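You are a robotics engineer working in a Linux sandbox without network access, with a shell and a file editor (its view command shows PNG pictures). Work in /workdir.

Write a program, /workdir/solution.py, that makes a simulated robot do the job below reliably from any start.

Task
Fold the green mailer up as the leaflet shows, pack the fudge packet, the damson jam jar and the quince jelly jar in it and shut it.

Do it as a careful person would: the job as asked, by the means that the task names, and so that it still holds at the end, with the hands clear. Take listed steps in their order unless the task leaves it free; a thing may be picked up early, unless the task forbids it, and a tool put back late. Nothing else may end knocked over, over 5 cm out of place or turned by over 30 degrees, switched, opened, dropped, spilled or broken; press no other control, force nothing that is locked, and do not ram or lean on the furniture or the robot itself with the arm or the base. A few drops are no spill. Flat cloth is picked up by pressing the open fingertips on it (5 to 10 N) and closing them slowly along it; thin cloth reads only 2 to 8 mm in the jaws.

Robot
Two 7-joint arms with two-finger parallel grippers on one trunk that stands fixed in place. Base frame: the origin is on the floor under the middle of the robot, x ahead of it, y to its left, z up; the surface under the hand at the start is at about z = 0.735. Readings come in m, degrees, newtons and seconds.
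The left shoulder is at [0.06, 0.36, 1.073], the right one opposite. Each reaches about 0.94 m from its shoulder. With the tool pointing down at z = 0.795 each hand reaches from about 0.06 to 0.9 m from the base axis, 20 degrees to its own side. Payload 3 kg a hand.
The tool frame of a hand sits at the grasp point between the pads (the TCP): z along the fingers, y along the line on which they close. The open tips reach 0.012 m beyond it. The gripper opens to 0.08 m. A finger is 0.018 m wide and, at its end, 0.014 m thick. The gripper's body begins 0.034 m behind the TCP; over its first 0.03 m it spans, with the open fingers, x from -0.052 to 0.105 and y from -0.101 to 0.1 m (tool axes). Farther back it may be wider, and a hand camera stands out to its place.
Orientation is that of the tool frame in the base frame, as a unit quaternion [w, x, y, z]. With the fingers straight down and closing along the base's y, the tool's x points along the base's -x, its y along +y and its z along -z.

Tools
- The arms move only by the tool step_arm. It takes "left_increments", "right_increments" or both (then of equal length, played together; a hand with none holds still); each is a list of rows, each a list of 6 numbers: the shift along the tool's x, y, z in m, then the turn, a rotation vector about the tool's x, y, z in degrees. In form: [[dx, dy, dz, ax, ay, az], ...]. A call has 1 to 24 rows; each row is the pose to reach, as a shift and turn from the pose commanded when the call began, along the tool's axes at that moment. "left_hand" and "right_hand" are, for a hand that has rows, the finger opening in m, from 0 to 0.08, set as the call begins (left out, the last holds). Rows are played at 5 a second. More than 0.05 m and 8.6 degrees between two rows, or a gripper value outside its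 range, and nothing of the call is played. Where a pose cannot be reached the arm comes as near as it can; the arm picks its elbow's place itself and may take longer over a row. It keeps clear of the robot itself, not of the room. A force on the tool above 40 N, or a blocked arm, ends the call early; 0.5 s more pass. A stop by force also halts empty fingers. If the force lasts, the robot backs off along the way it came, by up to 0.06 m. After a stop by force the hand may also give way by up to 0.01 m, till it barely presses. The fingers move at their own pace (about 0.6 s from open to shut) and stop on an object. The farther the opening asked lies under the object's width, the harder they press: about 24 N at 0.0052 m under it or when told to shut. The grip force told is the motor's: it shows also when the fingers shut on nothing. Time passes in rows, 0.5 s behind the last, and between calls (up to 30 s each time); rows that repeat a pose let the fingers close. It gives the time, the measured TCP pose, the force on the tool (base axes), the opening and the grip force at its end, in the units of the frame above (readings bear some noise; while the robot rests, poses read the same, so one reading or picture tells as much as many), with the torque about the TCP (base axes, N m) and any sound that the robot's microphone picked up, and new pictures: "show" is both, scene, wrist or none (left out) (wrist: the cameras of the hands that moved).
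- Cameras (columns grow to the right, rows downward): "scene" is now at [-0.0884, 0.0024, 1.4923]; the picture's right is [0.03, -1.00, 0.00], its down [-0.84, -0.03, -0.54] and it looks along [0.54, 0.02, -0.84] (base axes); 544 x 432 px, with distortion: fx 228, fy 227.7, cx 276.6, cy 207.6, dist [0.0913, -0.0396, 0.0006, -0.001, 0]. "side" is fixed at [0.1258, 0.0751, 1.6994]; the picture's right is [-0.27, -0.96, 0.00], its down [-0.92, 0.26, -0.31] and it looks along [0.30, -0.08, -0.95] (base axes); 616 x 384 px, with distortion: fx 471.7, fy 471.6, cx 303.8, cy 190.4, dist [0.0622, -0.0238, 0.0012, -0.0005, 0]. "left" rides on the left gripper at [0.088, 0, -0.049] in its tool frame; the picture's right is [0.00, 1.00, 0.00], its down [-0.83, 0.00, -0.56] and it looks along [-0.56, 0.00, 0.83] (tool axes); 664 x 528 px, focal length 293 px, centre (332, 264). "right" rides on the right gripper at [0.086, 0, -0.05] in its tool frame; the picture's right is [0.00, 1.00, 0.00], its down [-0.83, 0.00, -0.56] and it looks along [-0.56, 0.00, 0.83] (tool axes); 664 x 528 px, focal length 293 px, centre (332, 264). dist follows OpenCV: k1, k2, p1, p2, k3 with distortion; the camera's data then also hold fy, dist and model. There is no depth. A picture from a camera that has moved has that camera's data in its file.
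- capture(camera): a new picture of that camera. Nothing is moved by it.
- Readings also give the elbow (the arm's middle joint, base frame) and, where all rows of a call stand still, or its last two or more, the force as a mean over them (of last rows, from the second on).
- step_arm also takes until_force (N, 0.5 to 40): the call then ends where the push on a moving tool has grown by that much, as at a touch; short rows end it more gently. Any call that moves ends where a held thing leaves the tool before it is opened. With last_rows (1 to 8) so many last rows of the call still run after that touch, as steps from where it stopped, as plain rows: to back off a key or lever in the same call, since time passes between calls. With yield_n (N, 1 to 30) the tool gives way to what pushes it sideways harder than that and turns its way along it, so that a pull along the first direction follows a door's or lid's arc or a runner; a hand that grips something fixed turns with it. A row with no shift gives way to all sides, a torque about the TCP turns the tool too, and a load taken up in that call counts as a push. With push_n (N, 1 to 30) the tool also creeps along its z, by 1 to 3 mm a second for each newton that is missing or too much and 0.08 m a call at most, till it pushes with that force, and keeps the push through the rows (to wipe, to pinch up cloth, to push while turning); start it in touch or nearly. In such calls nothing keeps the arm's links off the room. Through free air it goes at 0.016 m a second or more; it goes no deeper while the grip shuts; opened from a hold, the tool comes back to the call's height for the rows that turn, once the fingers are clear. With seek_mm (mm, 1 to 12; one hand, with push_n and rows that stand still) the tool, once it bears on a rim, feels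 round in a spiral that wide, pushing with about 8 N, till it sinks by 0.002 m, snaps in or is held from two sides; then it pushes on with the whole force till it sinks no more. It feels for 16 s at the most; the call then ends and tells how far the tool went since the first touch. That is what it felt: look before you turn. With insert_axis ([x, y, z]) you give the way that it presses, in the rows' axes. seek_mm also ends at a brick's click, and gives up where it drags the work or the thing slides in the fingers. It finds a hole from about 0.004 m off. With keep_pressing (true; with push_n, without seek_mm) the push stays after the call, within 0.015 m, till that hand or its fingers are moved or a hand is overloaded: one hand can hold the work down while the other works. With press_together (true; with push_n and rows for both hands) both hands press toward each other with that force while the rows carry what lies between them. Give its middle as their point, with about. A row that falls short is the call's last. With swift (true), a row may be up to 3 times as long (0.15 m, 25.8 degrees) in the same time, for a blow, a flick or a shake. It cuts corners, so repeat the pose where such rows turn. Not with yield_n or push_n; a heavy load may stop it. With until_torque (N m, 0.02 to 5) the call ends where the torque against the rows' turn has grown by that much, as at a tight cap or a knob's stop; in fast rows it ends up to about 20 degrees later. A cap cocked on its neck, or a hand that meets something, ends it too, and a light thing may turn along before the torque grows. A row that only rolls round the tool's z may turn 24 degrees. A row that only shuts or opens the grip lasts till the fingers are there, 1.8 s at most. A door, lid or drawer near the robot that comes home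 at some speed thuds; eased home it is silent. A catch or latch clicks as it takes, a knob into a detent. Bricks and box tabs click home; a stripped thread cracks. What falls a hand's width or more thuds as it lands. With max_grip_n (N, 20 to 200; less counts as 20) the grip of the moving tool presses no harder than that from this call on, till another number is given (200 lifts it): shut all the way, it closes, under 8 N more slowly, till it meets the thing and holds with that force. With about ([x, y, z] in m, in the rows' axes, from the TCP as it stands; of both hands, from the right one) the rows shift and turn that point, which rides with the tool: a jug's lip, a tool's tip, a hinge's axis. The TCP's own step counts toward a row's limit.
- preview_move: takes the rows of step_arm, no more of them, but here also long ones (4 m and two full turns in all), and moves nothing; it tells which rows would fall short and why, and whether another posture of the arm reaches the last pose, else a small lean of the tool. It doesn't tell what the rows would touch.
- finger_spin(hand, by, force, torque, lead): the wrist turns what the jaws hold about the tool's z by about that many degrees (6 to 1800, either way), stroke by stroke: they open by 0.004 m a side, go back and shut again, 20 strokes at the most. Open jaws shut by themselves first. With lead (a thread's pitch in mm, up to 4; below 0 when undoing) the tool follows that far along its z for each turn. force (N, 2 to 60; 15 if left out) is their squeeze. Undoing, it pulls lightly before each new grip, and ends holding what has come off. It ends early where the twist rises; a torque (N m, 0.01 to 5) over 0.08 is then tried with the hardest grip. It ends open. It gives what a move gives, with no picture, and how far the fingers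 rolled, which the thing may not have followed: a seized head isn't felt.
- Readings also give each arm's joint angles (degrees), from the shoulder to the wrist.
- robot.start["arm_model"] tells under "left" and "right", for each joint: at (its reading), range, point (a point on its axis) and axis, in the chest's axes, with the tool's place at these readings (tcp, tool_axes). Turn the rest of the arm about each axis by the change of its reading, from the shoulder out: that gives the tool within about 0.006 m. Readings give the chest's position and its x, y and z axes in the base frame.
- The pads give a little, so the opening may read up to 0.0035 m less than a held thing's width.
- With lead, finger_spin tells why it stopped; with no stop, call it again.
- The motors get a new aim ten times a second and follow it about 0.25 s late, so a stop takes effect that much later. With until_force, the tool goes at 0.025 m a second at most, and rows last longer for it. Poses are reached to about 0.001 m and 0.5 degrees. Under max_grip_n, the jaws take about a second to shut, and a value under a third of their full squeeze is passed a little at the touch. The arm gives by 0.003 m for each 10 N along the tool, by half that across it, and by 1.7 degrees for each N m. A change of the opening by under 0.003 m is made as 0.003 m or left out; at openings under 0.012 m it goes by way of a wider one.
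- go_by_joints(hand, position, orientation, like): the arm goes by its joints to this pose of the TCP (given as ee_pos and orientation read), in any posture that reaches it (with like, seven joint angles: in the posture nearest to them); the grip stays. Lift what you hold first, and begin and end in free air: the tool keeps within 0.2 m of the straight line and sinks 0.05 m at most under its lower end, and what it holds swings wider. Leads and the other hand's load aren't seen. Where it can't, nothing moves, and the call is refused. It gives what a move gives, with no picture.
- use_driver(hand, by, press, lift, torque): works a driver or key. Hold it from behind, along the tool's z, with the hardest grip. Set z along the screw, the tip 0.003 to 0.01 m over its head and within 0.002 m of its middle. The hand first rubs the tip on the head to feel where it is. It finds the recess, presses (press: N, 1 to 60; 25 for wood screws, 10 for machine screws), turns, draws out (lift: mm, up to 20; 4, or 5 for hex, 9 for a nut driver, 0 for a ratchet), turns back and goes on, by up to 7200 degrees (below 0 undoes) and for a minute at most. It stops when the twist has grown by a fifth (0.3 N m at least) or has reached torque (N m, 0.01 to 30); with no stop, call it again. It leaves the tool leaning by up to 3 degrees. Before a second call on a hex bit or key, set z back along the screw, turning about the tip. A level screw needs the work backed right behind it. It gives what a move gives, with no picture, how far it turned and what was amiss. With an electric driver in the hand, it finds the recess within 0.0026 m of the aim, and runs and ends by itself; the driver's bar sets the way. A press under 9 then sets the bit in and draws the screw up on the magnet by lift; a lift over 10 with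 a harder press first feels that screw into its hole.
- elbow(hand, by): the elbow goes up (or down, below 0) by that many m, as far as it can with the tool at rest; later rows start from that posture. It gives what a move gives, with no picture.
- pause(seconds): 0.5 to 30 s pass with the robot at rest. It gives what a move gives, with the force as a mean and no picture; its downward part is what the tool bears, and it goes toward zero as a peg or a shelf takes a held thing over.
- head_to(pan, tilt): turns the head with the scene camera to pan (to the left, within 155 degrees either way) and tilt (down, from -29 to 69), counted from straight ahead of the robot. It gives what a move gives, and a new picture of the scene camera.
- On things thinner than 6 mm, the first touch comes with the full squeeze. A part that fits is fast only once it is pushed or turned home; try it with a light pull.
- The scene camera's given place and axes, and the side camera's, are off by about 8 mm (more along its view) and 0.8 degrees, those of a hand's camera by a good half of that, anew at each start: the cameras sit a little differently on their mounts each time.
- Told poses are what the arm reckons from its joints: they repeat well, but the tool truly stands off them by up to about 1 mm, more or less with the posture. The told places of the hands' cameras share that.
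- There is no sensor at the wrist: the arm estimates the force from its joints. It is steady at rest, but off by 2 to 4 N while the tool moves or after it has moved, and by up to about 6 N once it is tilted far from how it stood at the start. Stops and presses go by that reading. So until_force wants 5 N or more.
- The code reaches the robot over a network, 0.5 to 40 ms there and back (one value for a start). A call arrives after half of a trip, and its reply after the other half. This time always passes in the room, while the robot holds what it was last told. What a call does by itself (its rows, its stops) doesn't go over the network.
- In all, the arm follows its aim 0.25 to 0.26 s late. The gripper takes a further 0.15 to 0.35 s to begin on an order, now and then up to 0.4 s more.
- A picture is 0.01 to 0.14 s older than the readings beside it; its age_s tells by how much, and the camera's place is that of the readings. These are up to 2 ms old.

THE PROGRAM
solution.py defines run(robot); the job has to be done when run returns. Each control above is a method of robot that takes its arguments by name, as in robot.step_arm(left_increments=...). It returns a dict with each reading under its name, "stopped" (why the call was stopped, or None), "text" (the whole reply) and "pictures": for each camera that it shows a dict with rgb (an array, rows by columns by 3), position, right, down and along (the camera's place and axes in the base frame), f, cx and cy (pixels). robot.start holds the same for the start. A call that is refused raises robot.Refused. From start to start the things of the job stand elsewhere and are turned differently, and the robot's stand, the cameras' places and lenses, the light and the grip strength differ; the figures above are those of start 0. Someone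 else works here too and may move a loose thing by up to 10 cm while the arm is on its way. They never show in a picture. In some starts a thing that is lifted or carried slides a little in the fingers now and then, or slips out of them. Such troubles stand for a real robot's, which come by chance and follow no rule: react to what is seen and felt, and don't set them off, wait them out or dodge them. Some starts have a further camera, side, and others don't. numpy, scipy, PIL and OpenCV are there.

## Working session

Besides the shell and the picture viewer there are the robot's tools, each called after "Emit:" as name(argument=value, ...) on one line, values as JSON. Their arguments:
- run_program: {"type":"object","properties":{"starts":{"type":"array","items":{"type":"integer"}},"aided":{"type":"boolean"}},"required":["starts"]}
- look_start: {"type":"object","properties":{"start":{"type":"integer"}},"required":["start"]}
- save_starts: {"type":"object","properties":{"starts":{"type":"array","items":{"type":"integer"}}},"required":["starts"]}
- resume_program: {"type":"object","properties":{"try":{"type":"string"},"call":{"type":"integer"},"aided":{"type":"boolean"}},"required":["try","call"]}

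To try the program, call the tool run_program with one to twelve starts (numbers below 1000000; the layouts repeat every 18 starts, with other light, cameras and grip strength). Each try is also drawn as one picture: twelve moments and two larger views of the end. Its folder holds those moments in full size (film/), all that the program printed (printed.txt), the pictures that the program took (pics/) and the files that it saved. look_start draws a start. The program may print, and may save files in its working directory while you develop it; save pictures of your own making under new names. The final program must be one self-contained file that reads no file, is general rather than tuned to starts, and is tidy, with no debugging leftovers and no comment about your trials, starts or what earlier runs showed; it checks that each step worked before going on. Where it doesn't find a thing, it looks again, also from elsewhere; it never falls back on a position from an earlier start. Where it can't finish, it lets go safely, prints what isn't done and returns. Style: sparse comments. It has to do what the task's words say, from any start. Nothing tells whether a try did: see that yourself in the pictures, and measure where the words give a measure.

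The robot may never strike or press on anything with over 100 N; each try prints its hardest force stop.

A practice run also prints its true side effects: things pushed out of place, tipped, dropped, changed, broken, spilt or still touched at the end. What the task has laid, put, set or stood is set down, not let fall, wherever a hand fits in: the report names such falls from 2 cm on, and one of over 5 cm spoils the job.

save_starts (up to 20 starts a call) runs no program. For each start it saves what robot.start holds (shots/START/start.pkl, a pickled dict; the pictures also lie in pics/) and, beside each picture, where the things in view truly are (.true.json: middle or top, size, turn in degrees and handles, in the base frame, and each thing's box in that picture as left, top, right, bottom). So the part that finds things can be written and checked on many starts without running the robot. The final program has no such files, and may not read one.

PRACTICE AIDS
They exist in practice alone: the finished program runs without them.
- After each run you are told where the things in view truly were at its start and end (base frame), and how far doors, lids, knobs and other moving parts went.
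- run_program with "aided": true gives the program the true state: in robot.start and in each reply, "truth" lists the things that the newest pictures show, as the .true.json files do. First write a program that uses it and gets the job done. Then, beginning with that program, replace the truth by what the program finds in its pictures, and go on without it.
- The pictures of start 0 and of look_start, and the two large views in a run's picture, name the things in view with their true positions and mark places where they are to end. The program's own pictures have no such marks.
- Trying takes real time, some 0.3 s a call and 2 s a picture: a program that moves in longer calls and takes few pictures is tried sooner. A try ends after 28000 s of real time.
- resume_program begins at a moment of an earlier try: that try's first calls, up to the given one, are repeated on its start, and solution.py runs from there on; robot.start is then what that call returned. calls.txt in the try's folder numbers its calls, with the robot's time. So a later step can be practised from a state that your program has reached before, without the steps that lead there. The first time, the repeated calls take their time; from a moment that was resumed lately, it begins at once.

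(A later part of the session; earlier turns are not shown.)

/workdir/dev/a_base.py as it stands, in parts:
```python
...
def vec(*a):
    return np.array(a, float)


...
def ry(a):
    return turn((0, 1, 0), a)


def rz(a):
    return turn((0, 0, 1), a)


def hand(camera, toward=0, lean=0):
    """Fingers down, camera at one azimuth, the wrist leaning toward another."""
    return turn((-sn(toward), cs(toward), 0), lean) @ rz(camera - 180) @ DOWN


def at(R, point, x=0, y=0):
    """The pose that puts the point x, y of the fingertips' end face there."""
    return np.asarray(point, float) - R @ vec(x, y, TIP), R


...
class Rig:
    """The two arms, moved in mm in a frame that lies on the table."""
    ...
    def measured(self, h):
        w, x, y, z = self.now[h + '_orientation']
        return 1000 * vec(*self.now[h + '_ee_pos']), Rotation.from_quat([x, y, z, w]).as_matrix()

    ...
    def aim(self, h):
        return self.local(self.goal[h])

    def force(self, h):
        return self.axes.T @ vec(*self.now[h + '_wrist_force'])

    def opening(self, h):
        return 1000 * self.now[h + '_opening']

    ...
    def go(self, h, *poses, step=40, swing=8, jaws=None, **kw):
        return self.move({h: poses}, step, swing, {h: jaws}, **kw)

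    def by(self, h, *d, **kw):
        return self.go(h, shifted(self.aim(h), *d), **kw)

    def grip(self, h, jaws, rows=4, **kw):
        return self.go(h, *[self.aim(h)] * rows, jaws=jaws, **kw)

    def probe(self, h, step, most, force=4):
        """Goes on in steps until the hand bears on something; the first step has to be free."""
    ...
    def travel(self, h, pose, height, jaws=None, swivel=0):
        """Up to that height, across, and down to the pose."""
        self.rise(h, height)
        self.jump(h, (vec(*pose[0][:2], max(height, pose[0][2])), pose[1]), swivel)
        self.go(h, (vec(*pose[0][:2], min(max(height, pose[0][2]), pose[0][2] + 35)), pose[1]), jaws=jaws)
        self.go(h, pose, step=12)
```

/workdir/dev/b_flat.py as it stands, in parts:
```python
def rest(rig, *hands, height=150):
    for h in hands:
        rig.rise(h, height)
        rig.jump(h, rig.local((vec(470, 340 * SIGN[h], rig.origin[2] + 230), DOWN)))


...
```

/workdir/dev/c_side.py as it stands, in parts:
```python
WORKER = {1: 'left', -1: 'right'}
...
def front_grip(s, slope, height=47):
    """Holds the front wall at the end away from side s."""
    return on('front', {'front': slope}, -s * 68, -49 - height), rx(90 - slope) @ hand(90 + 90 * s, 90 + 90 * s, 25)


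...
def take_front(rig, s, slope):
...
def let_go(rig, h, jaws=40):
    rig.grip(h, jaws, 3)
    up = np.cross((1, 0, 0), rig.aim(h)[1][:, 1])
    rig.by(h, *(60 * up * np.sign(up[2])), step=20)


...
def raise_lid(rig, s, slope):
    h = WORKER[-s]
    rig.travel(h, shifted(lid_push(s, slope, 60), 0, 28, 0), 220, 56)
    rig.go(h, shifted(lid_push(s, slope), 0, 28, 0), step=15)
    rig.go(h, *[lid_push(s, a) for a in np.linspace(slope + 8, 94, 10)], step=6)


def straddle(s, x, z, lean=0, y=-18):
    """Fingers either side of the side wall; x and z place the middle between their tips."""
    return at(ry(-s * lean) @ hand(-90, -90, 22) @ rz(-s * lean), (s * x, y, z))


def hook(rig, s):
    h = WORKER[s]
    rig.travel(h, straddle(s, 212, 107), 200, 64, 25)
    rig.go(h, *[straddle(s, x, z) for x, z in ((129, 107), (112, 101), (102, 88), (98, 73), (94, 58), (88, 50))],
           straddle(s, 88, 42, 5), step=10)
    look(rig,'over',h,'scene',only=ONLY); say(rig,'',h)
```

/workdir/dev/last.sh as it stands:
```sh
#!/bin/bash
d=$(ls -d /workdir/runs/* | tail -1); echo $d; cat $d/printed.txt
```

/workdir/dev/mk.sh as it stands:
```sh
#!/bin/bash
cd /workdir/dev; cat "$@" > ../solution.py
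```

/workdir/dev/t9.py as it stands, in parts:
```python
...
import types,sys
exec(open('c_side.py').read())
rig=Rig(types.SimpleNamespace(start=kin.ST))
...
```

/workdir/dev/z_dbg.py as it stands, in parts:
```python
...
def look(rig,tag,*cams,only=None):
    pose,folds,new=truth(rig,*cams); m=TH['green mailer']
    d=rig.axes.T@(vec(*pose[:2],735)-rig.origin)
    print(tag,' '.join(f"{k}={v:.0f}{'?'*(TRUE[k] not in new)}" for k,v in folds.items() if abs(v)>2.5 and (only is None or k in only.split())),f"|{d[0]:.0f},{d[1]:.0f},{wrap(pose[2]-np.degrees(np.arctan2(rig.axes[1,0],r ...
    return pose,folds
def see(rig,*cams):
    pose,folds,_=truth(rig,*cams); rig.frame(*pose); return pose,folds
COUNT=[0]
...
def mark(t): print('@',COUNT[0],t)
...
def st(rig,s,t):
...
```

Emit:
resume_program(try="074_start4", call=242, aided=true)

```text
start 4: the program ran to its end; ended at 416 s after 36 calls; force stops 0; side effects: treat fudge broken; treat box left side is still touched; treat box left inner is still touched; treat box left roll is still touched; picture: runs/089_start4/film.png
truly, at the start (base frame, m): green mailer middle [0.458, 0.042, 0.736], turned 40.0 degrees; fudge packet middle [0.344, -0.242, 0.744], turned 117.0 degrees; green mailer inside top [0.455, 0.046, 0.738], turned 40.0 degrees; damson jam jar middle [0.414, 0.286, 0.755], turned -87.0 degrees; quince jelly jar middle [0.563, 0.285, 0.755], turned -8.0 degrees; green mailer left front ear middle [0.424, -0.088, 0.736], turned to -0.0 degrees (shut 90.0, open 0.0); green mailer left outer wall middle [0.363, -0.036, 0.736], turned to -0.0 degrees (shut 90.0, open 0.0); green mailer left wall top middle [0.336, -0.058, 0.736], turned to -0.0 degrees (shut 90.0, open 0.0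); green mailer left inner wall middle [0.31, -0.079, 0.736], turned to -0.0 degrees (shut 90.0, open 0.0); green mailer front wall middle [0.509, -0.019, 0.736], turned to 0.0 degrees (shut 90.0, open 0.0); green mailer right inner wall middle [0.605, 0.164, 0.736], turned to -0.0 degrees (shut 90.0, open 0.0); green mailer left back ear middle [0.324, 0.034, 0.736], turned to 0.0 degrees (shut 90.0, open 0.0); green mailer right wall top middle [0.579, 0.143, 0.736], turned to -0.0 degrees (shut 90.0, open 0.0); green mailer right lid wing middle [0.435, 0.23, 0.736], turned to 0.0 degrees (shut 90.0, open 0.0); green mailer right back ear middle [0.491, 0.173, 0.736], turned to 0.0 degrees (shut 90.0, open 0.0); green mailer back wall middle [0.406, 0.105, 0.736], turned to -0.0 degrees (shut 90.0, open 0.0)
truly, at the end (base frame, m): green mailer middle [0.473, 0.003, 0.736], turned 87.0 degrees; fudge packet middle [0.42, -0.44, 0.744], turned -180.0 degrees; damson jam jar middle [0.381, 0.47, 0.755], turned -87.0 degrees; quince jelly jar middle [0.5, 0.47, 0.755], turned -8.0 degrees; green mailer left front ear middle [0.502, -0.086, 0.77], turned to 89.9 degrees (shut 90.0, open 0.0); green mailer left inner wall middle [0.469, -0.081, 0.771], turned to 112.3 degrees (shut 90.0, open 0.0); green mailer left outer wall middle [0.468, -0.087, 0.768], turned to 90.4 degrees (shut 90.0, open 0.0); green mailer left wall top middle [0.468, -0.084, 0.801], turned to 67.7 degrees (shut 90.0, open 0.0); green mailer right lid wing middle [0.429, 0.108, 0.847], turned to 1.5 degrees (shut 90.0, open 0.0); green mailer right inner wall middle [0.48, 0.146, 0.822], turned to 1.1 degrees (shut 90.0, open 0.0); green mailer right wall top middle [0.479, 0.129, 0.793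], turned to 0.1 degrees (shut 90.0, open 0.0); green mailer front wall middle [0.527, 0.0, 0.767], turned to 79.2 degrees (shut 90.0, open 0.0); green mailer lid middle [0.423, 0.006, 0.847], turned to 1.5 degrees (shut 90.0, open 0.0); green mailer left lid wing middle [0.418, -0.097, 0.847], turned to 0.1 degrees (shut 90.0, open 0.0); green mailer tuck flap middle [0.424, 0.006, 0.922], turned to 0.1 degrees (shut 90.0, open 0.0); green mailer right outer wall middle [0.478, 0.11, 0.763], turned to 58.2 degrees (shut 90.0, open 0.0)
truly, parts that move: green mailer left front ear turns from 90 (shut) to 0 (open) degrees: -0 at the start, -0 to 90 on the way, 89.9 at the end; green mailer left outer wall turns from 90 (shut) to 0 (open) degrees: -0 at the start, -0 to 90.4 on the way, 90.4 at the end; green mailer left wall top turns from 90 (shut) to 0 (open) degrees: -0 at the start, -0 to 67.7 on the way, 67.7 at the end; green mailer left inner wall turns from 90 (shut) to 0 (open) degrees: -0 at the start, -0 to 116.7 on the way, 112.3 at the end; green mailer front wall turns from 90 (shut) to 0 (open) degrees: 0 at the start, 0 to 91.4 on the way, 79.2 at the end; green mailer right inner wall turns from 90 (shut) to 0 (open) degrees: -0 at the start, -0 to 1.1 on the way, 1.1 at the end; green mailer left back ear turns from 90 (shut) to 0 (open) degrees: 0 at the start, 0 to 90 on the way, 90 at the end; green mailer right wall top turns from 90 (shut) to 0 (open) degrees: -0 at the start, -0 to 0.1 on the way, 0.1 at the end
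clamp f91 b90 l5 o90.4 t63.1 tab=84.55,3.6 g=17.7 op11.0 [-86. -20.  42.] [-2. -2. 18.] [-0.01 -0.92 -0.11] box2,-1,-0.8 
@ 250 clamp
un2 f91 bnan l3 o90.4 t63.5 tab=84.52,3.6 g=15.7 op10.4 [-86. -19.  42.] [-4. -1. 16.] [-0.28 -0.46  0.05] box3,-2,-2.0 
un4 f88 bnan l2 o90.4 t63.5 tab=84.41,3.6 g=14.1 op9.9 [-86. -19.  42.] [-1. -1. 16.] [-0.31 -0.05  0.04] box3,-3,-2.9 
un5.5 f80 bnan l2 o90.3 t63.6 tab=84.41,3.6 g=11.9 op9.3 [-85. -19.  42.] [-1. -3. 17.] [-0.23 -0.13  0.05] box4,-5,-4.4 
@ 262 un
pr f79 bnan l2 o90.3 t63.9 tab=84.40,3.6 g=12.3 op9.3 [-85. -19.  42.] [-1. -2. 20.] [-0.1  -0.12  0.05] box4,-5,-4.4 
pr f79 bnan l2 o90.3 t65.8 tab=84.52,3.4 g=12.6 op9.3 [-85. -19.  42.] [-2. -0. 26.] [ 0.05 -0.1   0.1 ] box4,-5,-4.5 
pr f79 bnan l2 o90.3 t66.7 tab=84.48,3.3 g=11.8 op9.3 [-85. -19.  42.] [-2.  1. 28.] [-0.11 -0.1   0.1 ] box4,-6,-4.6 
pr f79 bnan l2 o90.4 t67.7 tab=84.55,3.1 g=11.8 op9.3 [-85. -19.  42.] [-3.  2. 31.] [-0.08 -0.07  0.12] box4,-6,-4.6
```

```bash
cd /workdir/dev; ./last.sh
```

```text
/workdir/runs/089_start4
clamp f91 b90 l5 o90.4 t63.1 tab=84.55,3.6 g=17.7 op11.0 [-86. -20.  42.] [-2. -2. 18.] [-0.01 -0.92 -0.11] box2,-1,-0.8 
@ 250 clamp
un2 f91 bnan l3 o90.4 t63.5 tab=84.52,3.6 g=15.7 op10.4 [-86. -19.  42.] [-4. -1. 16.] [-0.28 -0.46  0.05] box3,-2,-2.0 
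un4 f88 bnan l2 o90.4 t63.5 tab=84.41,3.6 g=14.1 op9.9 [-86. -19.  42.] [-1. -1. 16.] [-0.31 -0.05  0.04] box3,-3,-2.9 
un5.5 f80 bnan l2 o90.3 t63.6 tab=84.41,3.6 g=11.9 op9.3 [-85. -19.  42.] [-1. -3. 17.] [-0.23 -0.13  0.05] box4,-5,-4.4 
@ 262 un
pr f79 bnan l2 o90.3 t63.9 tab=84.40,3.6 g=12.3 op9.3 [-85. -19.  42.] [-1. -2. 20.] [-0.1  -0.12  0.05] box4,-5,-4.4 
pr f79 bnan l2 o90.3 t65.8 tab=84.52,3.4 g=12.6 op9.3 [-85. -19.  42.] [-2. -0. 26.] [ 0.05 -0.1   0.1 ] box4,-5,-4.5 
pr f79 bnan l2 o90.3 t66.7 tab=84.48,3.3 g=11.8 op9.3 [-85. -19.  42.] [-2.  1. 28.] [-0.11 -0.1   0.1 ] box4,-6,-4.6 
pr f79 bnan l2 o90.4 t67.7 tab=84.55,3.1 g=11.8 op9.3 [-85. -19.  42.] [-3.  2. 31.] [-0.08 -0.07  0.12] box4,-6,-4.6 
```

```bash
cd /workdir/dev; python3 - <<'EOF'
import re
t=open('c_side.py').read()
t=t.replace("def straddle(s, x, z, lean=0, y=-18):","def straddle(s, x, z, lean=0, y=-22):").replace(" @ hand(-90, -90, 22) @ rz(-s * lean)"," @ hand(-90, -90, 22)")
t=t.replace("straddle(s, 88, 42, 5), step=10)","straddle(s, 87, 42, 4), step=10)")
open('c_side.py','w').write(t)
EOF
cat > m7.py <<'EOF'
def run(robot):
    rig=Rig(robot); COUNT[0]=203; s=-1; A,B=WORKER[s],WORKER[-s]; _,f=see(rig,"left","scene")
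    S=lambda t: st(rig,s,t)
    rig.go(B,front_grip(s,90),step=3)
    hook(rig,s); rig.probe(A,(0,0,-2),12,12); print(); S('palm'); mark('palm')
    rig.grip(B,20); rig.by(A,0,3,0,step=1)
    let_go(rig,B,26); f=S('free'); mark('free')
    rest(rig,B)
    raise_lid(rig,s,f['back']); S('lid'); mark('lid')
    rig.grip(A,10,6); S('clamp'); mark('clamp')
    p,R=rig.aim(A); piv=vec(-11,-49,64)
    for a,dz in ((1,0),(2,-1),(3,-2),(4,-2.5),(5,-3),(5,-4)):
        Q=ry(s*a); rig.go(A,(piv+Q@(p-piv)+vec(s*.42*a,0,dz),Q@R),step=1,swing=1); S(f'a{a}')
        if 'click' in rig.heard or np.linalg.norm(rig.force(A))>31: break
EOF
./mk.sh a_base.py z_dbg.py b_flat.py c_side.py m7.py
```

```text
(no output)
```

Emit:
resume_program(try="066_start4", call=203, aided=true)

```text
start 4: the program ran to its end; ended at 415 s after 69 calls; force stops 0; side effects: treat fudge broken; treat box left side is still touched; treat box left inner is still touched; treat box left roll is still touched; picture: runs/090_start4/film.png
truly, at the start (base frame, m): green mailer middle [0.458, 0.042, 0.736], turned 40.0 degrees; fudge packet middle [0.344, -0.242, 0.744], turned 117.0 degrees; green mailer inside top [0.455, 0.046, 0.738], turned 40.0 degrees; damson jam jar middle [0.414, 0.286, 0.755], turned -87.0 degrees; quince jelly jar middle [0.563, 0.285, 0.755], turned -8.0 degrees; green mailer left front ear middle [0.424, -0.088, 0.736], turned to -0.0 degrees (shut 90.0, open 0.0); green mailer left outer wall middle [0.363, -0.036, 0.736], turned to -0.0 degrees (shut 90.0, open 0.0); green mailer left wall top middle [0.336, -0.058, 0.736], turned to -0.0 degrees (shut 90.0, open 0.0); green mailer left inner wall middle [0.31, -0.079, 0.736], turned to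 -0.0 degrees (shut 90.0, open 0.0); green mailer front wall middle [0.509, -0.019, 0.736], turned to 0.0 degrees (shut 90.0, open 0.0); green mailer right inner wall middle [0.605, 0.164, 0.736], turned to -0.0 degrees (shut 90.0, open 0.0); green mailer left back ear middle [0.324, 0.034, 0.736], turned to 0.0 degrees (shut 90.0, open 0.0); green mailer right wall top middle [0.579, 0.143, 0.736], turned to -0.0 degrees (shut 90.0, open 0.0); green mailer right lid wing middle [0.435, 0.23, 0.736], turned to 0.0 degrees (shut 90.0, open 0.0); green mailer right back ear middle [0.491, 0.173, 0.736], turned to 0.0 degrees (shut 90.0, open 0.0); green mailer back wall middle [0.406, 0.105, 0.736], turned to -0.0 degrees (shut 90.0, open 0.0)
truly, at the end (base frame, m): green mailer middle [0.473, 0.004, 0.738], turned 88.0 degrees; fudge packet middle [0.42, -0.44, 0.744], turned -180.0 degrees; green mailer inside top [0.469, 0.004, 0.74], turned 88.0 degrees; damson jam jar middle [0.381, 0.47, 0.755], turned -87.0 degrees; quince jelly jar middle [0.5, 0.47, 0.755], turned -8.0 degrees; green mailer left front ear middle [0.504, -0.085, 0.77], turned to 89.9 degrees (shut 90.0, open 0.0); green mailer left inner wall middle [0.47, -0.081, 0.772], turned to 115.8 degrees (shut 90.0, open 0.0); green mailer left outer wall middle [0.47, -0.087, 0.768], turned to 90.2 degrees (shut 90.0, open 0.0); green mailer right lid wing middle [0.431, 0.106, 0.85], turned to 1.5 degrees (shut 90.0, open 0.0); green mailer left wall top middle [0.47, -0.084, 0.801], turned to 63.9 degrees (shut 90.0, open 0.0); green mailer left back ear middle [0.443, -0.083, 0.766], turned to 89.7 degrees (shut 90.0, open 0.0); green mailer right inner wall middle [0.477, 0.146, 0.827], turned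 to 1.1 degrees (shut 90.0, open 0.0); green mailer right wall top middle [0.477, 0.129, 0.797], turned to 0.1 degrees (shut 90.0, open 0.0); green mailer front wall middle [0.528, 0.002, 0.769], turned to 78.4 degrees (shut 90.0, open 0.0); green mailer lid middle [0.427, 0.004, 0.849], turned to 1.5 degrees (shut 90.0, open 0.0); green mailer right back ear middle [0.449, 0.093, 0.769], turned to 87.4 degrees (shut 90.0, open 0.0)
truly, parts that move: green mailer left front ear turns from 90 (shut) to 0 (open) degrees: -0 at the start, -0 to 93.6 on the way, 89.9 at the end; green mailer left outer wall turns from 90 (shut) to 0 (open) degrees: -0 at the start, -0 to 90.3 on the way, 90.2 at the end; green mailer left wall top turns from 90 (shut) to 0 (open) degrees: -0 at the start, -0 to 65.3 on the way, 63.9 at the end; green mailer left inner wall turns from 90 (shut) to 0 (open) degrees: -0 at the start, -0 to 117.1 on the way, 115.8 at the end; green mailer front wall turns from 90 (shut) to 0 (open) degrees: 0 at the start, 0 to 89.7 on the way, 78.4 at the end; green mailer right inner wall turns from 90 (shut) to 0 (open) degrees: -0 at the start, -0 to 1.1 on the way, 1.1 at the end; green mailer left back ear turns from 90 (shut) to 0 (open) degrees: 0 at the start, 0 to 89.8 on the way, 89.7 at the end; green mailer right wall top turns from 90 (shut) to 0 (open) degrees: -0 at the start, -0 to 0.1 on the way, 0.1 at the end
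over front=90 back=52 outL=88 topL=64 inL=72 |-1,0,0.3 
 r p=[-86 -27 53] F=[0 1 2] o=64 q=[  7  34  23 117  -8  52 -146]
   probe 1.6   probe 1.6   probe 2.1   probe 1.4   probe 2.4   probe 5.4   probe 6.0   probe 11.0   probe 16.5
palm f89 b52 lnan o86.9 t63.0 tab=50.01,16.7 g=0.2 op63.5 [-85. -28.  40.] [-0.  7. 19.] [-0.56 -0.8   0.36] box-0,-0,0.5 
@ 226 palm
free f87 b50 lnan o86.8 t61.6 tab=49.67,17.3 g=0.3 op63.6 [-85. -28.  39.] [ 2. -2. 15.] [-0.1  -0.74 -0.02] box-1,1,0.4 
@ 233 free
lid f88 b90 l6 o87.6 t60.7 tab=49.51,16.8 g=0.6 op63.6 [-85. -27.  40.] [ 1. -3. 14.] [-0.05 -0.75 -0.09] box-1,1,0.2 
@ 244 lid
  MSG stopped in row 1 (right hand): the held thing left the tool; the commanded pose is now the measured one
  l p=[ 96 12 136] F=[0 0 2] o=56 q=[ 33  8  -5 144  84  35 -136]
  r p=[-86 -28 40] F=[-2 -2 2] o=10 q=[  6  36  24 118  -8  49 -146]
clamp f78 b90 l3 o90.3 t63.7 tab=84.52,3.6 g=5.0 op9.6 [-86. -28.  40.] [-2. -2.  2.] [0.2  0.03 0.04] box2,-2,-1.2 stopped in row 1 (right hand): the held thing left the tool; the commanded pose is now the measured one
@ 248 clamp
a1 f78 b92 l3 o90.3 t63.3 tab=84.43,3.6 g=4.3 op9.5 [-86. -28.  39.] [-1.  0.  4.] [0.13 0.04 0.  ] box2,-2,-1.1 
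a2 f78 b92 l3 o90.3 t62.6 tab=84.46,3.7 g=4.3 op9.5 [-86. -28.  39.] [-2.  2.  9.] [ 0.11  0.07 -0.16] box2,-2,-1.4 
a3 f78 b91 l2 o90.3 t62.6 tab=84.35,3.7 g=4.9 op9.6 [-86. -28.  39.] [-3.  3. 13.] [-0.07  0.36 -0.03] box3,-4,-2.3 
a4 f78 b91 l2 o90.3 t62.8 tab=84.01,3.7 g=6.3 op9.9 [-85. -28.  39.] [-4.  5. 19.] [-0.    0.41 -0.11] box3,-4,-2.7 
a5 f78 b88 l2 o90.2 t63.9 tab=84.51,3.6 g=5.7 op9.9 [-86. -29.  39.] [-3.  5. 24.] [-0.02  0.38 -0.12] box3,-5,-2.7 
a5 f78 b89 l2 o90.2 t63.9 tab=84.40,3.6 g=5.6 op9.9 [-86. -29.  39.] [-3.  3. 24.] [-0.07  0.45 -0.07] box4,-6,-3.0
```

```bash
cd /workdir/dev; ./last.sh
```

```text
/workdir/runs/090_start4
over front=90 back=52 outL=88 topL=64 inL=72 |-1,0,0.3 
 r p=[-86 -27 53] F=[0 1 2] o=64 q=[  7  34  23 117  -8  52 -146]
   probe 1.6   probe 1.6   probe 2.1   probe 1.4   probe 2.4   probe 5.4   probe 6.0   probe 11.0   probe 16.5
palm f89 b52 lnan o86.9 t63.0 tab=50.01,16.7 g=0.2 op63.5 [-85. -28.  40.] [-0.  7. 19.] [-0.56 -0.8   0.36] box-0,-0,0.5 
@ 226 palm
free f87 b50 lnan o86.8 t61.6 tab=49.67,17.3 g=0.3 op63.6 [-85. -28.  39.] [ 2. -2. 15.] [-0.1  -0.74 -0.02] box-1,1,0.4 
@ 233 free
lid f88 b90 l6 o87.6 t60.7 tab=49.51,16.8 g=0.6 op63.6 [-85. -27.  40.] [ 1. -3. 14.] [-0.05 -0.75 -0.09] box-1,1,0.2 
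@ 244 lid
  MSG stopped in row 1 (right hand): the held thing left the tool; the commanded pose is now the measured one
  l p=[ 96 12 136] F=[0 0 2] o=56 q=[ 33  8  -5 144  84  35 -136]
  r p=[-86 -28 40] F=[-2 -2 2] o=10 q=[  6  36  24 118  -8  49 -146]
clamp f78 b90 l3 o90.3 t63.7 tab=84.52,3.6 g=5.0 op9.6 [-86. -28.  40.] [-2. -2.  2.] [0.2  0.03 0.04] box2,-2,-1.2 stopped in row 1 (right hand): the held thing left the tool; the commanded pose is now the measured one
@ 248 clamp
a1 f78 b92 l3 o90.3 t63.3 tab=84.43,3.6 g=4.3 op9.5 [-86. -28.  39.] [-1.  0.  4.] [0.13 0.04 0.  ] box2,-2,-1.1 
a2 f78 b92 l3 o90.3 t62.6 tab=84.46,3.7 g=4.3 op9.5 [-86. -28.  39.] [-2.  2.  9.] [ 0.11  0.07 -0.16] box2,-2,-1.4 
a3 f78 b91 l2 o90.3 t62.6 tab=84.35,3.7 g=4.9 op9.6 [-86. -28.  39.] [-3.  3. 13.] [-0.07  0.36 -0.03] box3,-4,-2.3 
a4 f78 b91 l2 o90.3 t62.8 tab=84.01,3.7 g=6.3 op9.9 [-85. -28.  39.] [-4.  5. 19.] [-0.    0.41 -0.11] box3,-4,-2.7 
a5 f78 b88 l2 o90.2 t63.9 tab=84.51,3.6 g=5.7 op9.9 [-86. -29.  39.] [-3.  5. 24.] [-0.02  0.38 -0.12] box3,-5,-2.7 
a5 f78 b89 l2 o90.2 t63.9 tab=84.40,3.6 g=5.6 op9.9 [-86. -29.  39.] [-3.  3. 24.] [-0.07  0.45 -0.07] box4,-6,-3.0 
```

```bash
cd /workdir/dev; sed -n 243,262p ../runs/081_start4/calls.txt | cut -c1-60 | tr '\n' ';'; cat > m7.py <<'EOF'
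def run(robot):
    rig=Rig(robot); COUNT[0]=254; s=-1; A,B=WORKER[s],WORKER[-s]; _,f=see(rig,"left","right","scene")
    S=lambda t: st(rig,s,t)
    def press(n):
        for i in range(7):
            e=n-np.linalg.norm(rig.force(A))
            if abs(e)<1.5: break
            rig.by(A,0,0,-np.clip(e/3.2,-4,3),step=1)
            if 'click' in rig.heard: return True
    S('0'); press(14); rig.grip(A,19,4); S('19'); press(10); mark('pre')
    rig.grip(A,10.5,4); S('10.5')
    p,R=rig.aim(A); piv=vec(s*87,-30,50)
    for a in (2,4,6):
        Q=ry(-s*a); rig.go(A,(piv+Q@(p-piv),Q@R),swing=.3); S(f'lean{a}')
    mark('swept')
    press(25); S('25')
    press(33); S('33')
EOF
./mk.sh a_base.py z_dbg.py b_flat.py c_side.py m7.py
```

```text
243 406.1 s capture;244 406.2 s capture;245 406.2 s capture;246 407.1 s step_arm;247 409.0 s step_arm;248 410.6 s step_arm;249 410.6 s capture;250 410.6 s capture;251 410.6 s capture;252 412.5 s step_arm;253 412.5 s capture;254 412.5 s capture;255 412.5 s capture;256 414.1 s step_arm;257 414.1 s capture;258 414.1 s capture;259 414.1 s capture;260 415.2 s step_arm;261 418.9 s go_by_joints;262 418.9 s capture;
```

Emit:
resume_program(try="081_start4", call=254, aided=true)

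```text
start 4: the program ran to its end; ended at 430 s after 40 calls; force stops 0; side effects: treat fudge broken; treat box right dust is still touched; treat box left side is still touched; treat box left inner is still touched; treat box left roll is still touched; picture: runs/091_start4/film.png
truly, at the start (base frame, m): green mailer middle [0.458, 0.042, 0.736], turned 40.0 degrees; fudge packet middle [0.344, -0.242, 0.744], turned 117.0 degrees; green mailer inside top [0.455, 0.046, 0.738], turned 40.0 degrees; damson jam jar middle [0.414, 0.286, 0.755], turned -87.0 degrees; quince jelly jar middle [0.563, 0.285, 0.755], turned -8.0 degrees; green mailer left front ear middle [0.424, -0.088, 0.736], turned to -0.0 degrees (shut 90.0, open 0.0); green mailer left outer wall middle [0.363, -0.036, 0.736], turned to -0.0 degrees (shut 90.0, open 0.0); green mailer left wall top middle [0.336, -0.058, 0.736], turned to -0.0 degrees (shut 90.0, open 0.0); green mailer left inner wall middle [0.31, -0.079, 0.736], turned to -0.0 degrees (shut 90.0, open 0.0); green mailer front wall middle [0.509, -0.019, 0.736], turned to 0.0 degrees (shut 90.0, open 0.0); green mailer right inner wall middle [0.605, 0.164, 0.736], turned to -0.0 degrees (shut 90.0, open 0.0); green mailer left back ear middle [0.324, 0.034, 0.736], turned to 0.0 degrees (shut 90.0, open 0.0); green mailer right wall top middle [0.579, 0.143, 0.736], turned to -0.0 degrees (shut 90.0, open 0.0); green mailer right lid wing middle [0.435, 0.23, 0.736], turned to 0.0 degrees (shut 90.0, open 0.0); green mailer right back ear middle [0.491, 0.173, 0.736], turned to 0.0 degrees (shut 90.0, open 0.0); green mailer back wall middle [0.406, 0.105, 0.736], turned to -0.0 degrees (shut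 90.0, open 0.0)
truly, at the end (base frame, m): green mailer middle [0.47, -0.002, 0.736], turned 89.0 degrees; fudge packet middle [0.42, -0.44, 0.744], turned -180.0 degrees; damson jam jar middle [0.381, 0.47, 0.755], turned -87.0 degrees; quince jelly jar middle [0.5, 0.47, 0.755], turned -8.0 degrees; green mailer left front ear middle [0.502, -0.089, 0.77], turned to 90.6 degrees (shut 90.0, open 0.0); green mailer left inner wall middle [0.469, -0.085, 0.771], turned to 109.1 degrees (shut 90.0, open 0.0); green mailer left outer wall middle [0.468, -0.092, 0.768], turned to 90.4 degrees (shut 90.0, open 0.0); green mailer left wall top middle [0.469, -0.089, 0.801], turned to 69.5 degrees (shut 90.0, open 0.0); green mailer right lid wing middle [0.426, 0.102, 0.846], turned to 1.5 degrees (shut 90.0, open 0.0); green mailer right inner wall middle [0.473, 0.141, 0.822], turned to 1.1 degrees (shut 90.0, open 0.0); green mailer right wall top middle [0.472, 0.124, 0.793], turned to 0.1 degrees (shut 90.0, open 0.0); green mailer front wall middle [0.525, -0.003, 0.767], turned to 79.9 degrees (shut 90.0, open 0.0); green mailer left lid wing middle [0.422, -0.103, 0.846], turned to 0.0 degrees (shut 90.0, open 0.0); green mailer lid middle [0.424, -0.001, 0.847], turned to 3.3 degrees (shut 90.0, open 0.0); green mailer right outer wall middle [0.472, 0.106, 0.763], turned to 58.3 degrees (shut 90.0, open 0.0); green mailer back wall middle [0.421, -0.001, 0.768], turned to 90.1 degrees (shut 90.0, open 0.0)
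truly, parts that move: green mailer left front ear turns from 90 (shut) to 0 (open) degrees: -0 at the start, -0 to 92.1 on the way, 90.6 at the end; green mailer left outer wall turns from 90 (shut) to 0 (open) degrees: -0 at the start, -0 to 90.4 on the way, 90.4 at the end; green mailer left wall top turns from 90 (shut) to 0 (open) degrees: -0 at the start, -0 to 77.2 on the way, 69.5 at the end; green mailer left inner wall turns from 90 (shut) to 0 (open) degrees: -0 at the start, -0 to 109.1 on the way, 109.1 at the end; green mailer front wall turns from 90 (shut) to 0 (open) degrees: 0 at the start, 0 to 90.3 on the way, 79.9 at the end; green mailer right inner wall turns from 90 (shut) to 0 (open) degrees: -0 at the start, -0 to 1.1 on the way, 1.1 at the end; green mailer left back ear turns from 90 (shut) to 0 (open) degrees: 0 at the start, 0 to 89.4 on the way, 89.4 at the end; green mailer right wall top turns from 90 (shut) to 0 (open) degrees: -0 at the start, -0 to 0.1 on the way, 0.1 at the end
0 f82 b91 l5 o88.9 t75.6 tab=68.86,4.6 g=1.0 op25.9 [-86. -20.  41.] [ 2. -2. 21.] [-0.32  0.14 -0.02] box0,0,0.0 
19 f80 b91 l4 o89.2 t77.2 tab=73.48,3.3 g=0.5 op19.0 [-86. -19.  41.] [ 3. -3. 12.] [ 0.07  0.19 -0.05] box-0,-1,-0.8 
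@ 268 pre
10.5 f80 b90 l2 o89.4 t72.8 tab=77.14,3.2 g=21.8 op14.1 [-87. -19.  41.] [-0. -1. 11.] [-0.15  0.2   0.08] box-1,-3,-2.2 
lean2 f80 b90 l3 o90.4 t70.4 tab=78.08,3.1 g=19.6 op13.5 [-87. -18.  41.] [ 2. -4. 11.] [-0.   -0.11 -0.07] box-0,-3,-2.3 
lean4 f80 b90 l3 o90.4 t69.5 tab=82.02,3.0 g=10.1 op12.0 [-88. -18.  42.] [-1. -1. 13.] [-0.11  0.   -0.15] box-1,-3,-2.3 
lean6 f80 b90 l3 o90.4 t69.5 tab=82.80,3.0 g=9.9 op12.0 [-88. -18.  41.] [ 0. -1. 16.] [ 0.01  0.07 -0.14] box-1,-3,-2.2 
@ 284 swept
25 f80 b90 l3 o90.4 t69.5 tab=82.91,3.0 g=9.4 op12.0 [-88. -18.  41.] [-1.  2. 25.] [-0.03  0.12 -0.13] box-1,-2,-2.2 
33 f80 b90 l3 o90.4 t69.5 tab=82.91,3.0 g=9.6 op12.0 [-88. -18.  41.] [-4.  5. 33.] [-0.14  0.01 -0.15] box-1,-2,-2.2
```

```bash
cd /workdir/dev; ./last.sh
```

```text
/workdir/runs/091_start4
0 f82 b91 l5 o88.9 t75.6 tab=68.86,4.6 g=1.0 op25.9 [-86. -20.  41.] [ 2. -2. 21.] [-0.32  0.14 -0.02] box0,0,0.0 
19 f80 b91 l4 o89.2 t77.2 tab=73.48,3.3 g=0.5 op19.0 [-86. -19.  41.] [ 3. -3. 12.] [ 0.07  0.19 -0.05] box-0,-1,-0.8 
@ 268 pre
10.5 f80 b90 l2 o89.4 t72.8 tab=77.14,3.2 g=21.8 op14.1 [-87. -19.  41.] [-0. -1. 11.] [-0.15  0.2   0.08] box-1,-3,-2.2 
lean2 f80 b90 l3 o90.4 t70.4 tab=78.08,3.1 g=19.6 op13.5 [-87. -18.  41.] [ 2. -4. 11.] [-0.   -0.11 -0.07] box-0,-3,-2.3 
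lean4 f80 b90 l3 o90.4 t69.5 tab=82.02,3.0 g=10.1 op12.0 [-88. -18.  42.] [-1. -1. 13.] [-0.11  0.   -0.15] box-1,-3,-2.3 
lean6 f80 b90 l3 o90.4 t69.5 tab=82.80,3.0 g=9.9 op12.0 [-88. -18.  41.] [ 0. -1. 16.] [ 0.01  0.07 -0.14] box-1,-3,-2.2 
@ 284 swept
25 f80 b90 l3 o90.4 t69.5 tab=82.91,3.0 g=9.4 op12.0 [-88. -18.  41.] [-1.  2. 25.] [-0.03  0.12 -0.13] box-1,-2,-2.2 
33 f80 b90 l3 o90.4 t69.5 tab=82.91,3.0 g=9.6 op12.0 [-88. -18.  41.] [-4.  5. 33.] [-0.14  0.01 -0.15] box-1,-2,-2.2 
```

```bash
cd /workdir/dev; cat > m7.py <<'EOF'
def run(robot):
    rig=Rig(robot); COUNT[0]=284; s=-1; A,B=WORKER[s],WORKER[-s]; _,f=see(rig,"left","right","scene")
    S=lambda t: st(rig,s,t)
    def press(n):
        for i in range(7):
            e=n-np.linalg.norm(rig.force(A))
            if abs(e)<1.5: break
            rig.by(A,0,0,-np.clip(e/3.2,-4,3),step=1)
            if 'click' in rig.heard: return True
    press(9); S('9')
    p,R=rig.aim(A); piv=vec(s*87,-30,50)
    for a in (1,2,3):
        Q=ry(-s*a); rig.go(A,(piv+Q@(p-piv),Q@R),swing=.3); S(f'lean{a+6}')
    mark('swept')
    press(25); S('25')
    press(33); S('33')
EOF
./mk.sh a_base.py z_dbg.py b_flat.py c_side.py m7.py
```

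```text
(no output)
```

Emit:
resume_program(try="091_start4", call=284, aided=true)

```text
start 4: the program ran to its end; ended at 435 s after 29 calls; force stops 0; side effects: treat fudge broken; treat box right dust is still touched; treat box left side is still touched; treat box left inner is still touched; treat box left roll is still touched; picture: runs/092_start4/film.png
truly, at the start (base frame, m): green mailer middle [0.458, 0.042, 0.736], turned 40.0 degrees; fudge packet middle [0.344, -0.242, 0.744], turned 117.0 degrees; green mailer inside top [0.455, 0.046, 0.738], turned 40.0 degrees; damson jam jar middle [0.414, 0.286, 0.755], turned -87.0 degrees; quince jelly jar middle [0.563, 0.285, 0.755], turned -8.0 degrees; green mailer left front ear middle [0.424, -0.088, 0.736], turned to -0.0 degrees (shut 90.0, open 0.0); green mailer left outer wall middle [0.363, -0.036, 0.736], turned to -0.0 degrees (shut 90.0, open 0.0); green mailer left wall top middle [0.336, -0.058, 0.736], turned to -0.0 degrees (shut 90.0, open 0.0); green mailer left inner wall middle [0.31, -0.079, 0.736], turned to -0.0 degrees (shut 90.0, open 0.0); green mailer front wall middle [0.509, -0.019, 0.736], turned to 0.0 degrees (shut 90.0, open 0.0); green mailer right inner wall middle [0.605, 0.164, 0.736], turned to -0.0 degrees (shut 90.0, open 0.0); green mailer left back ear middle [0.324, 0.034, 0.736], turned to 0.0 degrees (shut 90.0, open 0.0); green mailer right wall top middle [0.579, 0.143, 0.736], turned to -0.0 degrees (shut 90.0, open 0.0); green mailer right lid wing middle [0.435, 0.23, 0.736], turned to 0.0 degrees (shut 90.0, open 0.0); green mailer right back ear middle [0.491, 0.173, 0.736], turned to 0.0 degrees (shut 90.0, open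 0.0); green mailer back wall middle [0.406, 0.105, 0.736], turned to -0.0 degrees (shut 90.0, open 0.0)
truly, at the end (base frame, m): green mailer middle [0.47, -0.001, 0.737], turned 88.0 degrees; fudge packet middle [0.42, -0.44, 0.744], turned -180.0 degrees; damson jam jar middle [0.381, 0.47, 0.755], turned -87.0 degrees; quince jelly jar middle [0.5, 0.47, 0.755], turned -8.0 degrees; green mailer left front ear middle [0.501, -0.089, 0.77], turned to 90.0 degrees (shut 90.0, open 0.0); green mailer left inner wall middle [0.468, -0.085, 0.77], turned to 104.3 degrees (shut 90.0, open 0.0); green mailer left outer wall middle [0.468, -0.092, 0.768], turned to 90.4 degrees (shut 90.0, open 0.0); green mailer left wall top middle [0.468, -0.088, 0.8], turned to 75.9 degrees (shut 90.0, open 0.0); green mailer right lid wing middle [0.427, 0.102, 0.846], turned to 1.5 degrees (shut 90.0, open 0.0); green mailer right inner wall middle [0.474, 0.142, 0.822], turned to 1.1 degrees (shut 90.0, open 0.0); green mailer right wall top middle [0.474, 0.125, 0.793], turned to 0.1 degrees (shut 90.0, open 0.0); green mailer front wall middle [0.525, -0.003, 0.767], turned to 80.2 degrees (shut 90.0, open 0.0); green mailer left lid wing middle [0.421, -0.102, 0.846], turned to 0.0 degrees (shut 90.0, open 0.0); green mailer lid middle [0.424, 0.0, 0.847], turned to 3.2 degrees (shut 90.0, open 0.0); green mailer right outer wall middle [0.473, 0.106, 0.763], turned to 58.3 degrees (shut 90.0, open 0.0); green mailer back wall middle [0.421, 0.0, 0.768], turned to 89.8 degrees (shut 90.0, open 0.0)
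truly, parts that move: green mailer left front ear turns from 90 (shut) to 0 (open) degrees: -0 at the start, -0 to 92.1 on the way, 90 at the end; green mailer left outer wall turns from 90 (shut) to 0 (open) degrees: -0 at the start, -0 to 90.4 on the way, 90.4 at the end; green mailer left wall top turns from 90 (shut) to 0 (open) degrees: -0 at the start, -0 to 77.2 on the way, 75.9 at the end; green mailer left inner wall turns from 90 (shut) to 0 (open) degrees: -0 at the start, -0 to 109.8 on the way, 104.3 at the end; green mailer front wall turns from 90 (shut) to 0 (open) degrees: 0 at the start, 0 to 81.9 on the way, 80.2 at the end; green mailer right inner wall turns from 90 (shut) to 0 (open) degrees: -0 at the start, -0 to 1.1 on the way, 1.1 at the end; green mailer left back ear turns from 90 (shut) to 0 (open) degrees: 0 at the start, 0 to 0 on the way, 0 at the end; green mailer right wall top turns from 90 (shut) to 0 (open) degrees: -0 at the start, -0 to 0.1 on the way, 0.1 at the end
9 f80 b90 l3 o90.2 t70.2 tab=84.45,2.9 g=7.2 op11.3 [-87. -19.  42.] [ 3. -4.  8.] [ 0.04  0.28 -0.16] box0,-1,-0.2 
lean7 f80 b90 l3 o90.4 t70.4 tab=84.43,2.8 g=8.1 op11.6 [-87. -19.  42.] [ 2. -4. 10.] [ 0.1   0.25 -0.02] box0,-0,-0.3 
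lean8 f80 b90 l3 o90.4 t70.6 tab=84.54,2.8 g=8.3 op11.8 [-87. -18.  42.] [ 2. -4.  8.] [ 0.14  0.13 -0.04] box0,0,-0.5 
lean9 f80 b90 l3 o90.4 t70.7 tab=84.42,2.8 g=9.5 op12.1 [-87. -18.  42.] [ 3. -1.  7.] [ 0.14 -0.06  0.1 ] box0,0,-0.5 
@ 303 swept
25 f80 b90 l3 o90.4 t72.3 tab=84.47,2.6 g=10.7 op12.2 [-87. -18.  41.] [-1.  4. 24.] [0.03 0.05 0.03] box1,0,-0.5 
33 f80 b90 l3 o90.4 t75.9 tab=84.47,2.2 g=10.6 op12.4 [-87. -19.  40.] [-3.  5. 32.] [-0.26 -0.01  0.08] box1,0,-0.4
```

```bash
cd /workdir/dev; ./last.sh
```

```text
/workdir/runs/092_start4
9 f80 b90 l3 o90.2 t70.2 tab=84.45,2.9 g=7.2 op11.3 [-87. -19.  42.] [ 3. -4.  8.] [ 0.04  0.28 -0.16] box0,-1,-0.2 
lean7 f80 b90 l3 o90.4 t70.4 tab=84.43,2.8 g=8.1 op11.6 [-87. -19.  42.] [ 2. -4. 10.] [ 0.1   0.25 -0.02] box0,-0,-0.3 
lean8 f80 b90 l3 o90.4 t70.6 tab=84.54,2.8 g=8.3 op11.8 [-87. -18.  42.] [ 2. -4.  8.] [ 0.14  0.13 -0.04] box0,0,-0.5 
lean9 f80 b90 l3 o90.4 t70.7 tab=84.42,2.8 g=9.5 op12.1 [-87. -18.  42.] [ 3. -1.  7.] [ 0.14 -0.06  0.1 ] box0,0,-0.5 
@ 303 swept
25 f80 b90 l3 o90.4 t72.3 tab=84.47,2.6 g=10.7 op12.2 [-87. -18.  41.] [-1.  4. 24.] [0.03 0.05 0.03] box1,0,-0.5 
33 f80 b90 l3 o90.4 t75.9 tab=84.47,2.2 g=10.6 op12.4 [-87. -19.  40.] [-3.  5. 32.] [-0.26 -0.01  0.08] box1,0,-0.4 
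```

```bash
cd /workdir/dev; cat > m7.py <<'EOF'
def run(robot):
    rig=Rig(robot); COUNT[0]=313; s=-1; A,B=WORKER[s],WORKER[-s]; _,f=see(rig,"left","right","scene")
    S=lambda t: st(rig,s,t)
    def press(n):
        for i in range(7):
            e=n-np.linalg.norm(rig.force(A))
            if abs(e)<1.5: break
            rig.by(A,0,0,-np.clip(e/3.2,-4,3),step=1)
            if 'click' in rig.heard: return True
    press(28); S('28')
    rig.grip(A,18,6); S('open')
    press(20); S('20')
    press(27); S('27')
    press(33); S('33')
EOF
./mk.sh a_base.py z_dbg.py b_flat.py c_side.py m7.py
```

```text
(no output)
```

Emit:
resume_program(try="092_start4", call=313, aided=true)

```text
start 4: the program ran to its end; ended at 444 s after 24 calls; force stops 0; side effects: treat fudge broken; treat box left side is still touched; treat box left roll is still touched; picture: runs/093_start4/film.png
truly, at the start (base frame, m): green mailer middle [0.458, 0.042, 0.736], turned 40.0 degrees; fudge packet middle [0.344, -0.242, 0.744], turned 117.0 degrees; green mailer inside top [0.455, 0.046, 0.738], turned 40.0 degrees; damson jam jar middle [0.414, 0.286, 0.755], turned -87.0 degrees; quince jelly jar middle [0.563, 0.285, 0.755], turned -8.0 degrees; green mailer left front ear middle [0.424, -0.088, 0.736], turned to -0.0 degrees (shut 90.0, open 0.0); green mailer left outer wall middle [0.363, -0.036, 0.736], turned to -0.0 degrees (shut 90.0, open 0.0); green mailer left wall top middle [0.336, -0.058, 0.736], turned to -0.0 degrees (shut 90.0, open 0.0); green mailer left inner wall middle [0.31, -0.079, 0.736], turned to -0.0 degrees (shut 90.0, open 0.0); green mailer front wall middle [0.509, -0.019, 0.736], turned to 0.0 degrees (shut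 90.0, open 0.0); green mailer right inner wall middle [0.605, 0.164, 0.736], turned to -0.0 degrees (shut 90.0, open 0.0); green mailer left back ear middle [0.324, 0.034, 0.736], turned to 0.0 degrees (shut 90.0, open 0.0); green mailer right wall top middle [0.579, 0.143, 0.736], turned to -0.0 degrees (shut 90.0, open 0.0); green mailer right lid wing middle [0.435, 0.23, 0.736], turned to 0.0 degrees (shut 90.0, open 0.0); green mailer right back ear middle [0.491, 0.173, 0.736], turned to 0.0 degrees (shut 90.0, open 0.0); green mailer back wall middle [0.406, 0.105, 0.736], turned to -0.0 degrees (shut 90.0, open 0.0)
truly, at the end (base frame, m): green mailer middle [0.479, -0.003, 0.737], turned 85.0 degrees; fudge packet middle [0.42, -0.44, 0.744], turned -180.0 degrees; damson jam jar middle [0.381, 0.47, 0.755], turned -87.0 degrees; quince jelly jar middle [0.5, 0.47, 0.755], turned -8.0 degrees; green mailer left front ear middle [0.504, -0.092, 0.77], turned to 90.0 degrees (shut 90.0, open 0.0); green mailer left inner wall middle [0.472, -0.086, 0.77], turned to 96.1 degrees (shut 90.0, open 0.0); green mailer left outer wall middle [0.472, -0.093, 0.769], turned to 90.4 degrees (shut 90.0, open 0.0); green mailer right lid wing middle [0.434, 0.104, 0.848], turned to 1.5 degrees (shut 90.0, open 0.0); green mailer left wall top middle [0.472, -0.089, 0.801], turned to 83.2 degrees (shut 90.0, open 0.0); green mailer left back ear middle [0.442, -0.087, 0.769], turned to 90.0 degrees (shut 90.0, open 0.0); green mailer right inner wall middle [0.493, 0.14, 0.823], turned to 1.1 degrees (shut 90.0, open 0.0); green mailer right wall top middle [0.491, 0.123, 0.794], turned to 0.1 degrees (shut 90.0, open 0.0); green mailer front wall middle [0.533,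 -0.007, 0.767], turned to 81.4 degrees (shut 90.0, open 0.0); green mailer lid middle [0.425, 0.002, 0.848], turned to 1.3 degrees (shut 90.0, open 0.0); green mailer right back ear middle [0.457, 0.089, 0.769], turned to 84.2 degrees (shut 90.0, open 0.0); green mailer left lid wing middle [0.416, -0.1, 0.848], turned to 0.0 degrees (shut 90.0, open 0.0)
truly, parts that move: green mailer left front ear turns from 90 (shut) to 0 (open) degrees: -0 at the start, -0 to 90.8 on the way, 90 at the end; green mailer left outer wall turns from 90 (shut) to 0 (open) degrees: -0 at the start, -0 to 90.4 on the way, 90.4 at the end; green mailer left wall top turns from 90 (shut) to 0 (open) degrees: -0 at the start, -0 to 83.2 on the way, 83.2 at the end; green mailer left inner wall turns from 90 (shut) to 0 (open) degrees: -0 at the start, -0 to 109.8 on the way, 96.1 at the end; green mailer front wall turns from 90 (shut) to 0 (open) degrees: 0 at the start, 0 to 81.4 on the way, 81.4 at the end; green mailer right inner wall turns from 90 (shut) to 0 (open) degrees: -0 at the start, -0 to 1.1 on the way, 1.1 at the end; green mailer left back ear turns from 90 (shut) to 0 (open) degrees: 0 at the start, 0 to 90.4 on the way, 90 at the end; green mailer right wall top turns from 90 (shut) to 0 (open) degrees: -0 at the start, -0 to 0.1 on the way, 0.1 at the end
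28 f80 b90 l3 o90.4 t76.2 tab=84.58,2.2 g=10.6 op12.4 [-87. -19.  41.] [-2.  4. 27.] [-0.31  0.02  0.06] box0,-0,-0.0 
open f80 b84 l2 o90.3 t73.5 tab=83.32,2.5 g=0.3 op18.3 [-88. -19.  41.] [ 1. -1.  2.] [0.13 0.26 0.09] box-2,-9,-3.6 
20 f81 b82 l2 o90.4 t78.7 tab=83.40,1.9 g=0.4 op18.4 [-87. -21.  39.] [-1.  1. 21.] [-0.5   0.37  0.05] box-2,-9,-3.4 
27 f81 b85 l1 o90.4 t80.0 tab=83.26,1.8 g=1.1 CLICK op18.5 [-87. -21.  39.] [-2.  3. 26.] [-0.68  0.32  0.02] box-1,-9,-3.4 heard: click
33 f81 b86 l1 o90.4 t83.2 tab=83.32,1.4 g=1.6 op18.6 [-87. -21.  39.] [-3.  4. 31.] [-0.82  0.33  0.07] box-1,-9,-3.2
```

```bash
cd /workdir/dev; ./last.sh
```

```text
/workdir/runs/093_start4
28 f80 b90 l3 o90.4 t76.2 tab=84.58,2.2 g=10.6 op12.4 [-87. -19.  41.] [-2.  4. 27.] [-0.31  0.02  0.06] box0,-0,-0.0 
open f80 b84 l2 o90.3 t73.5 tab=83.32,2.5 g=0.3 op18.3 [-88. -19.  41.] [ 1. -1.  2.] [0.13 0.26 0.09] box-2,-9,-3.6 
20 f81 b82 l2 o90.4 t78.7 tab=83.40,1.9 g=0.4 op18.4 [-87. -21.  39.] [-1.  1. 21.] [-0.5   0.37  0.05] box-2,-9,-3.4 
27 f81 b85 l1 o90.4 t80.0 tab=83.26,1.8 g=1.1 CLICK op18.5 [-87. -21.  39.] [-2.  3. 26.] [-0.68  0.32  0.02] box-1,-9,-3.4 heard: click
33 f81 b86 l1 o90.4 t83.2 tab=83.32,1.4 g=1.6 op18.6 [-87. -21.  39.] [-3.  4. 31.] [-0.82  0.33  0.07] box-1,-9,-3.2 
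```

```bash
cd /workdir/dev; python3 - <<'EOF'
t=open('c_side.py').read()
i=t.index("def straddle")
t=t[:i]+'''def straddle(s, x, z, lean=0, y=-18):
    """Fingers either side of the side wall; x and z place the middle between their tips."""
    return at(ry(-s * lean) @ hand(-90, -90, 22) @ rz(-s * lean), (s * x, y, z))


def hook(rig, s, lean):
    """The inner finger draws the inner wall over the ears and down."""
    h = WORKER[s]
    rig.travel(h, straddle(s, 212, 107), 200, 64, 25)
    rig.go(h, *[straddle(s, x, z) for x, z in ((129, 107), (112, 101), (102, 88), (98, 73), (94, 58), (88, 50))],
           straddle(s, 88, 42, lean), step=10)
    rig.probe(h, (0, 0, -2), 12, 12)


def bear(rig, h, force):
    """Sets the downward push of a hand that is in touch; true if a click was heard."""
    for _ in range(8):
        miss = force - np.linalg.norm(rig.force(h))
        if abs(miss) < 1.5:
            break
        rig.by(h, 0, 0, -np.clip(miss / 3.3, -4, 3), step=1)
        if 'click' in rig.heard:
            return True
    return False


def seat_tab(rig, s):
    """Squeezes the roll until the tab is over its slot, and presses it home with the palm."""
    h = WORKER[s]
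    bear(rig, h, 13)
    rig.grip(h, 19)
    bear(rig, h, 10); st(rig,s,'19')
    rig.grip(h, 9); st(rig,s,'9')
    for _ in range(6):
        if rig.opening(h) < 10.2 or rig.force(h)[2] < 5:
            break
        rig.by(h, 0, 0, .5); st(rig,s,'ease')
    if bear(rig, h, 32):
        return True
    st(rig,s,'32')
    rig.grip(h, 18, 6); st(rig,s,'open')
    rig.goal[h] = rig.measured(h)
    r=bear(rig, h, 32); st(rig,s,'end')
    return r
'''
open('c_side.py','w').write(t)
EOF
cat > m7.py <<'EOF'
def run(robot):
    rig=Rig(robot); COUNT[0]=264; s=-1; A,B=WORKER[s],WORKER[-s]; _,f=see(rig,"left","right","scene")
    ok=seat_tab(rig,s); mark('seated')
    if not ok: return
    rig.grip(A,30); rig.by(A,0,-30,75,step=15); rest(rig,A); _,f=see(rig,'left','right','scene'); st(rig,s,'free'); mark('one')
    s=1; A,B=B,A
    take_front(rig,s,f['front']); _,f=see(rig,'left','right','scene'); st(rig,s,'held'); mark('held')
    hook(rig,s,0); print(); st(rig,s,'hooked'); mark('hooked')
    let_go(rig,B,26); rest(rig,B); rig.grip(A,26); bear(rig,A,20); st(rig,s,'P'); mark('P')
    ok=seat_tab(rig,s); mark('seated')
    rig.grip(A,30); rig.by(A,0,-30,75,step=15); rest(rig,A); look(rig,'done','left','right','scene'); mark('two')
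EOF
./mk.sh a_base.py z_dbg.py b_flat.py c_side.py m7.py
```

```text
(no output)
```

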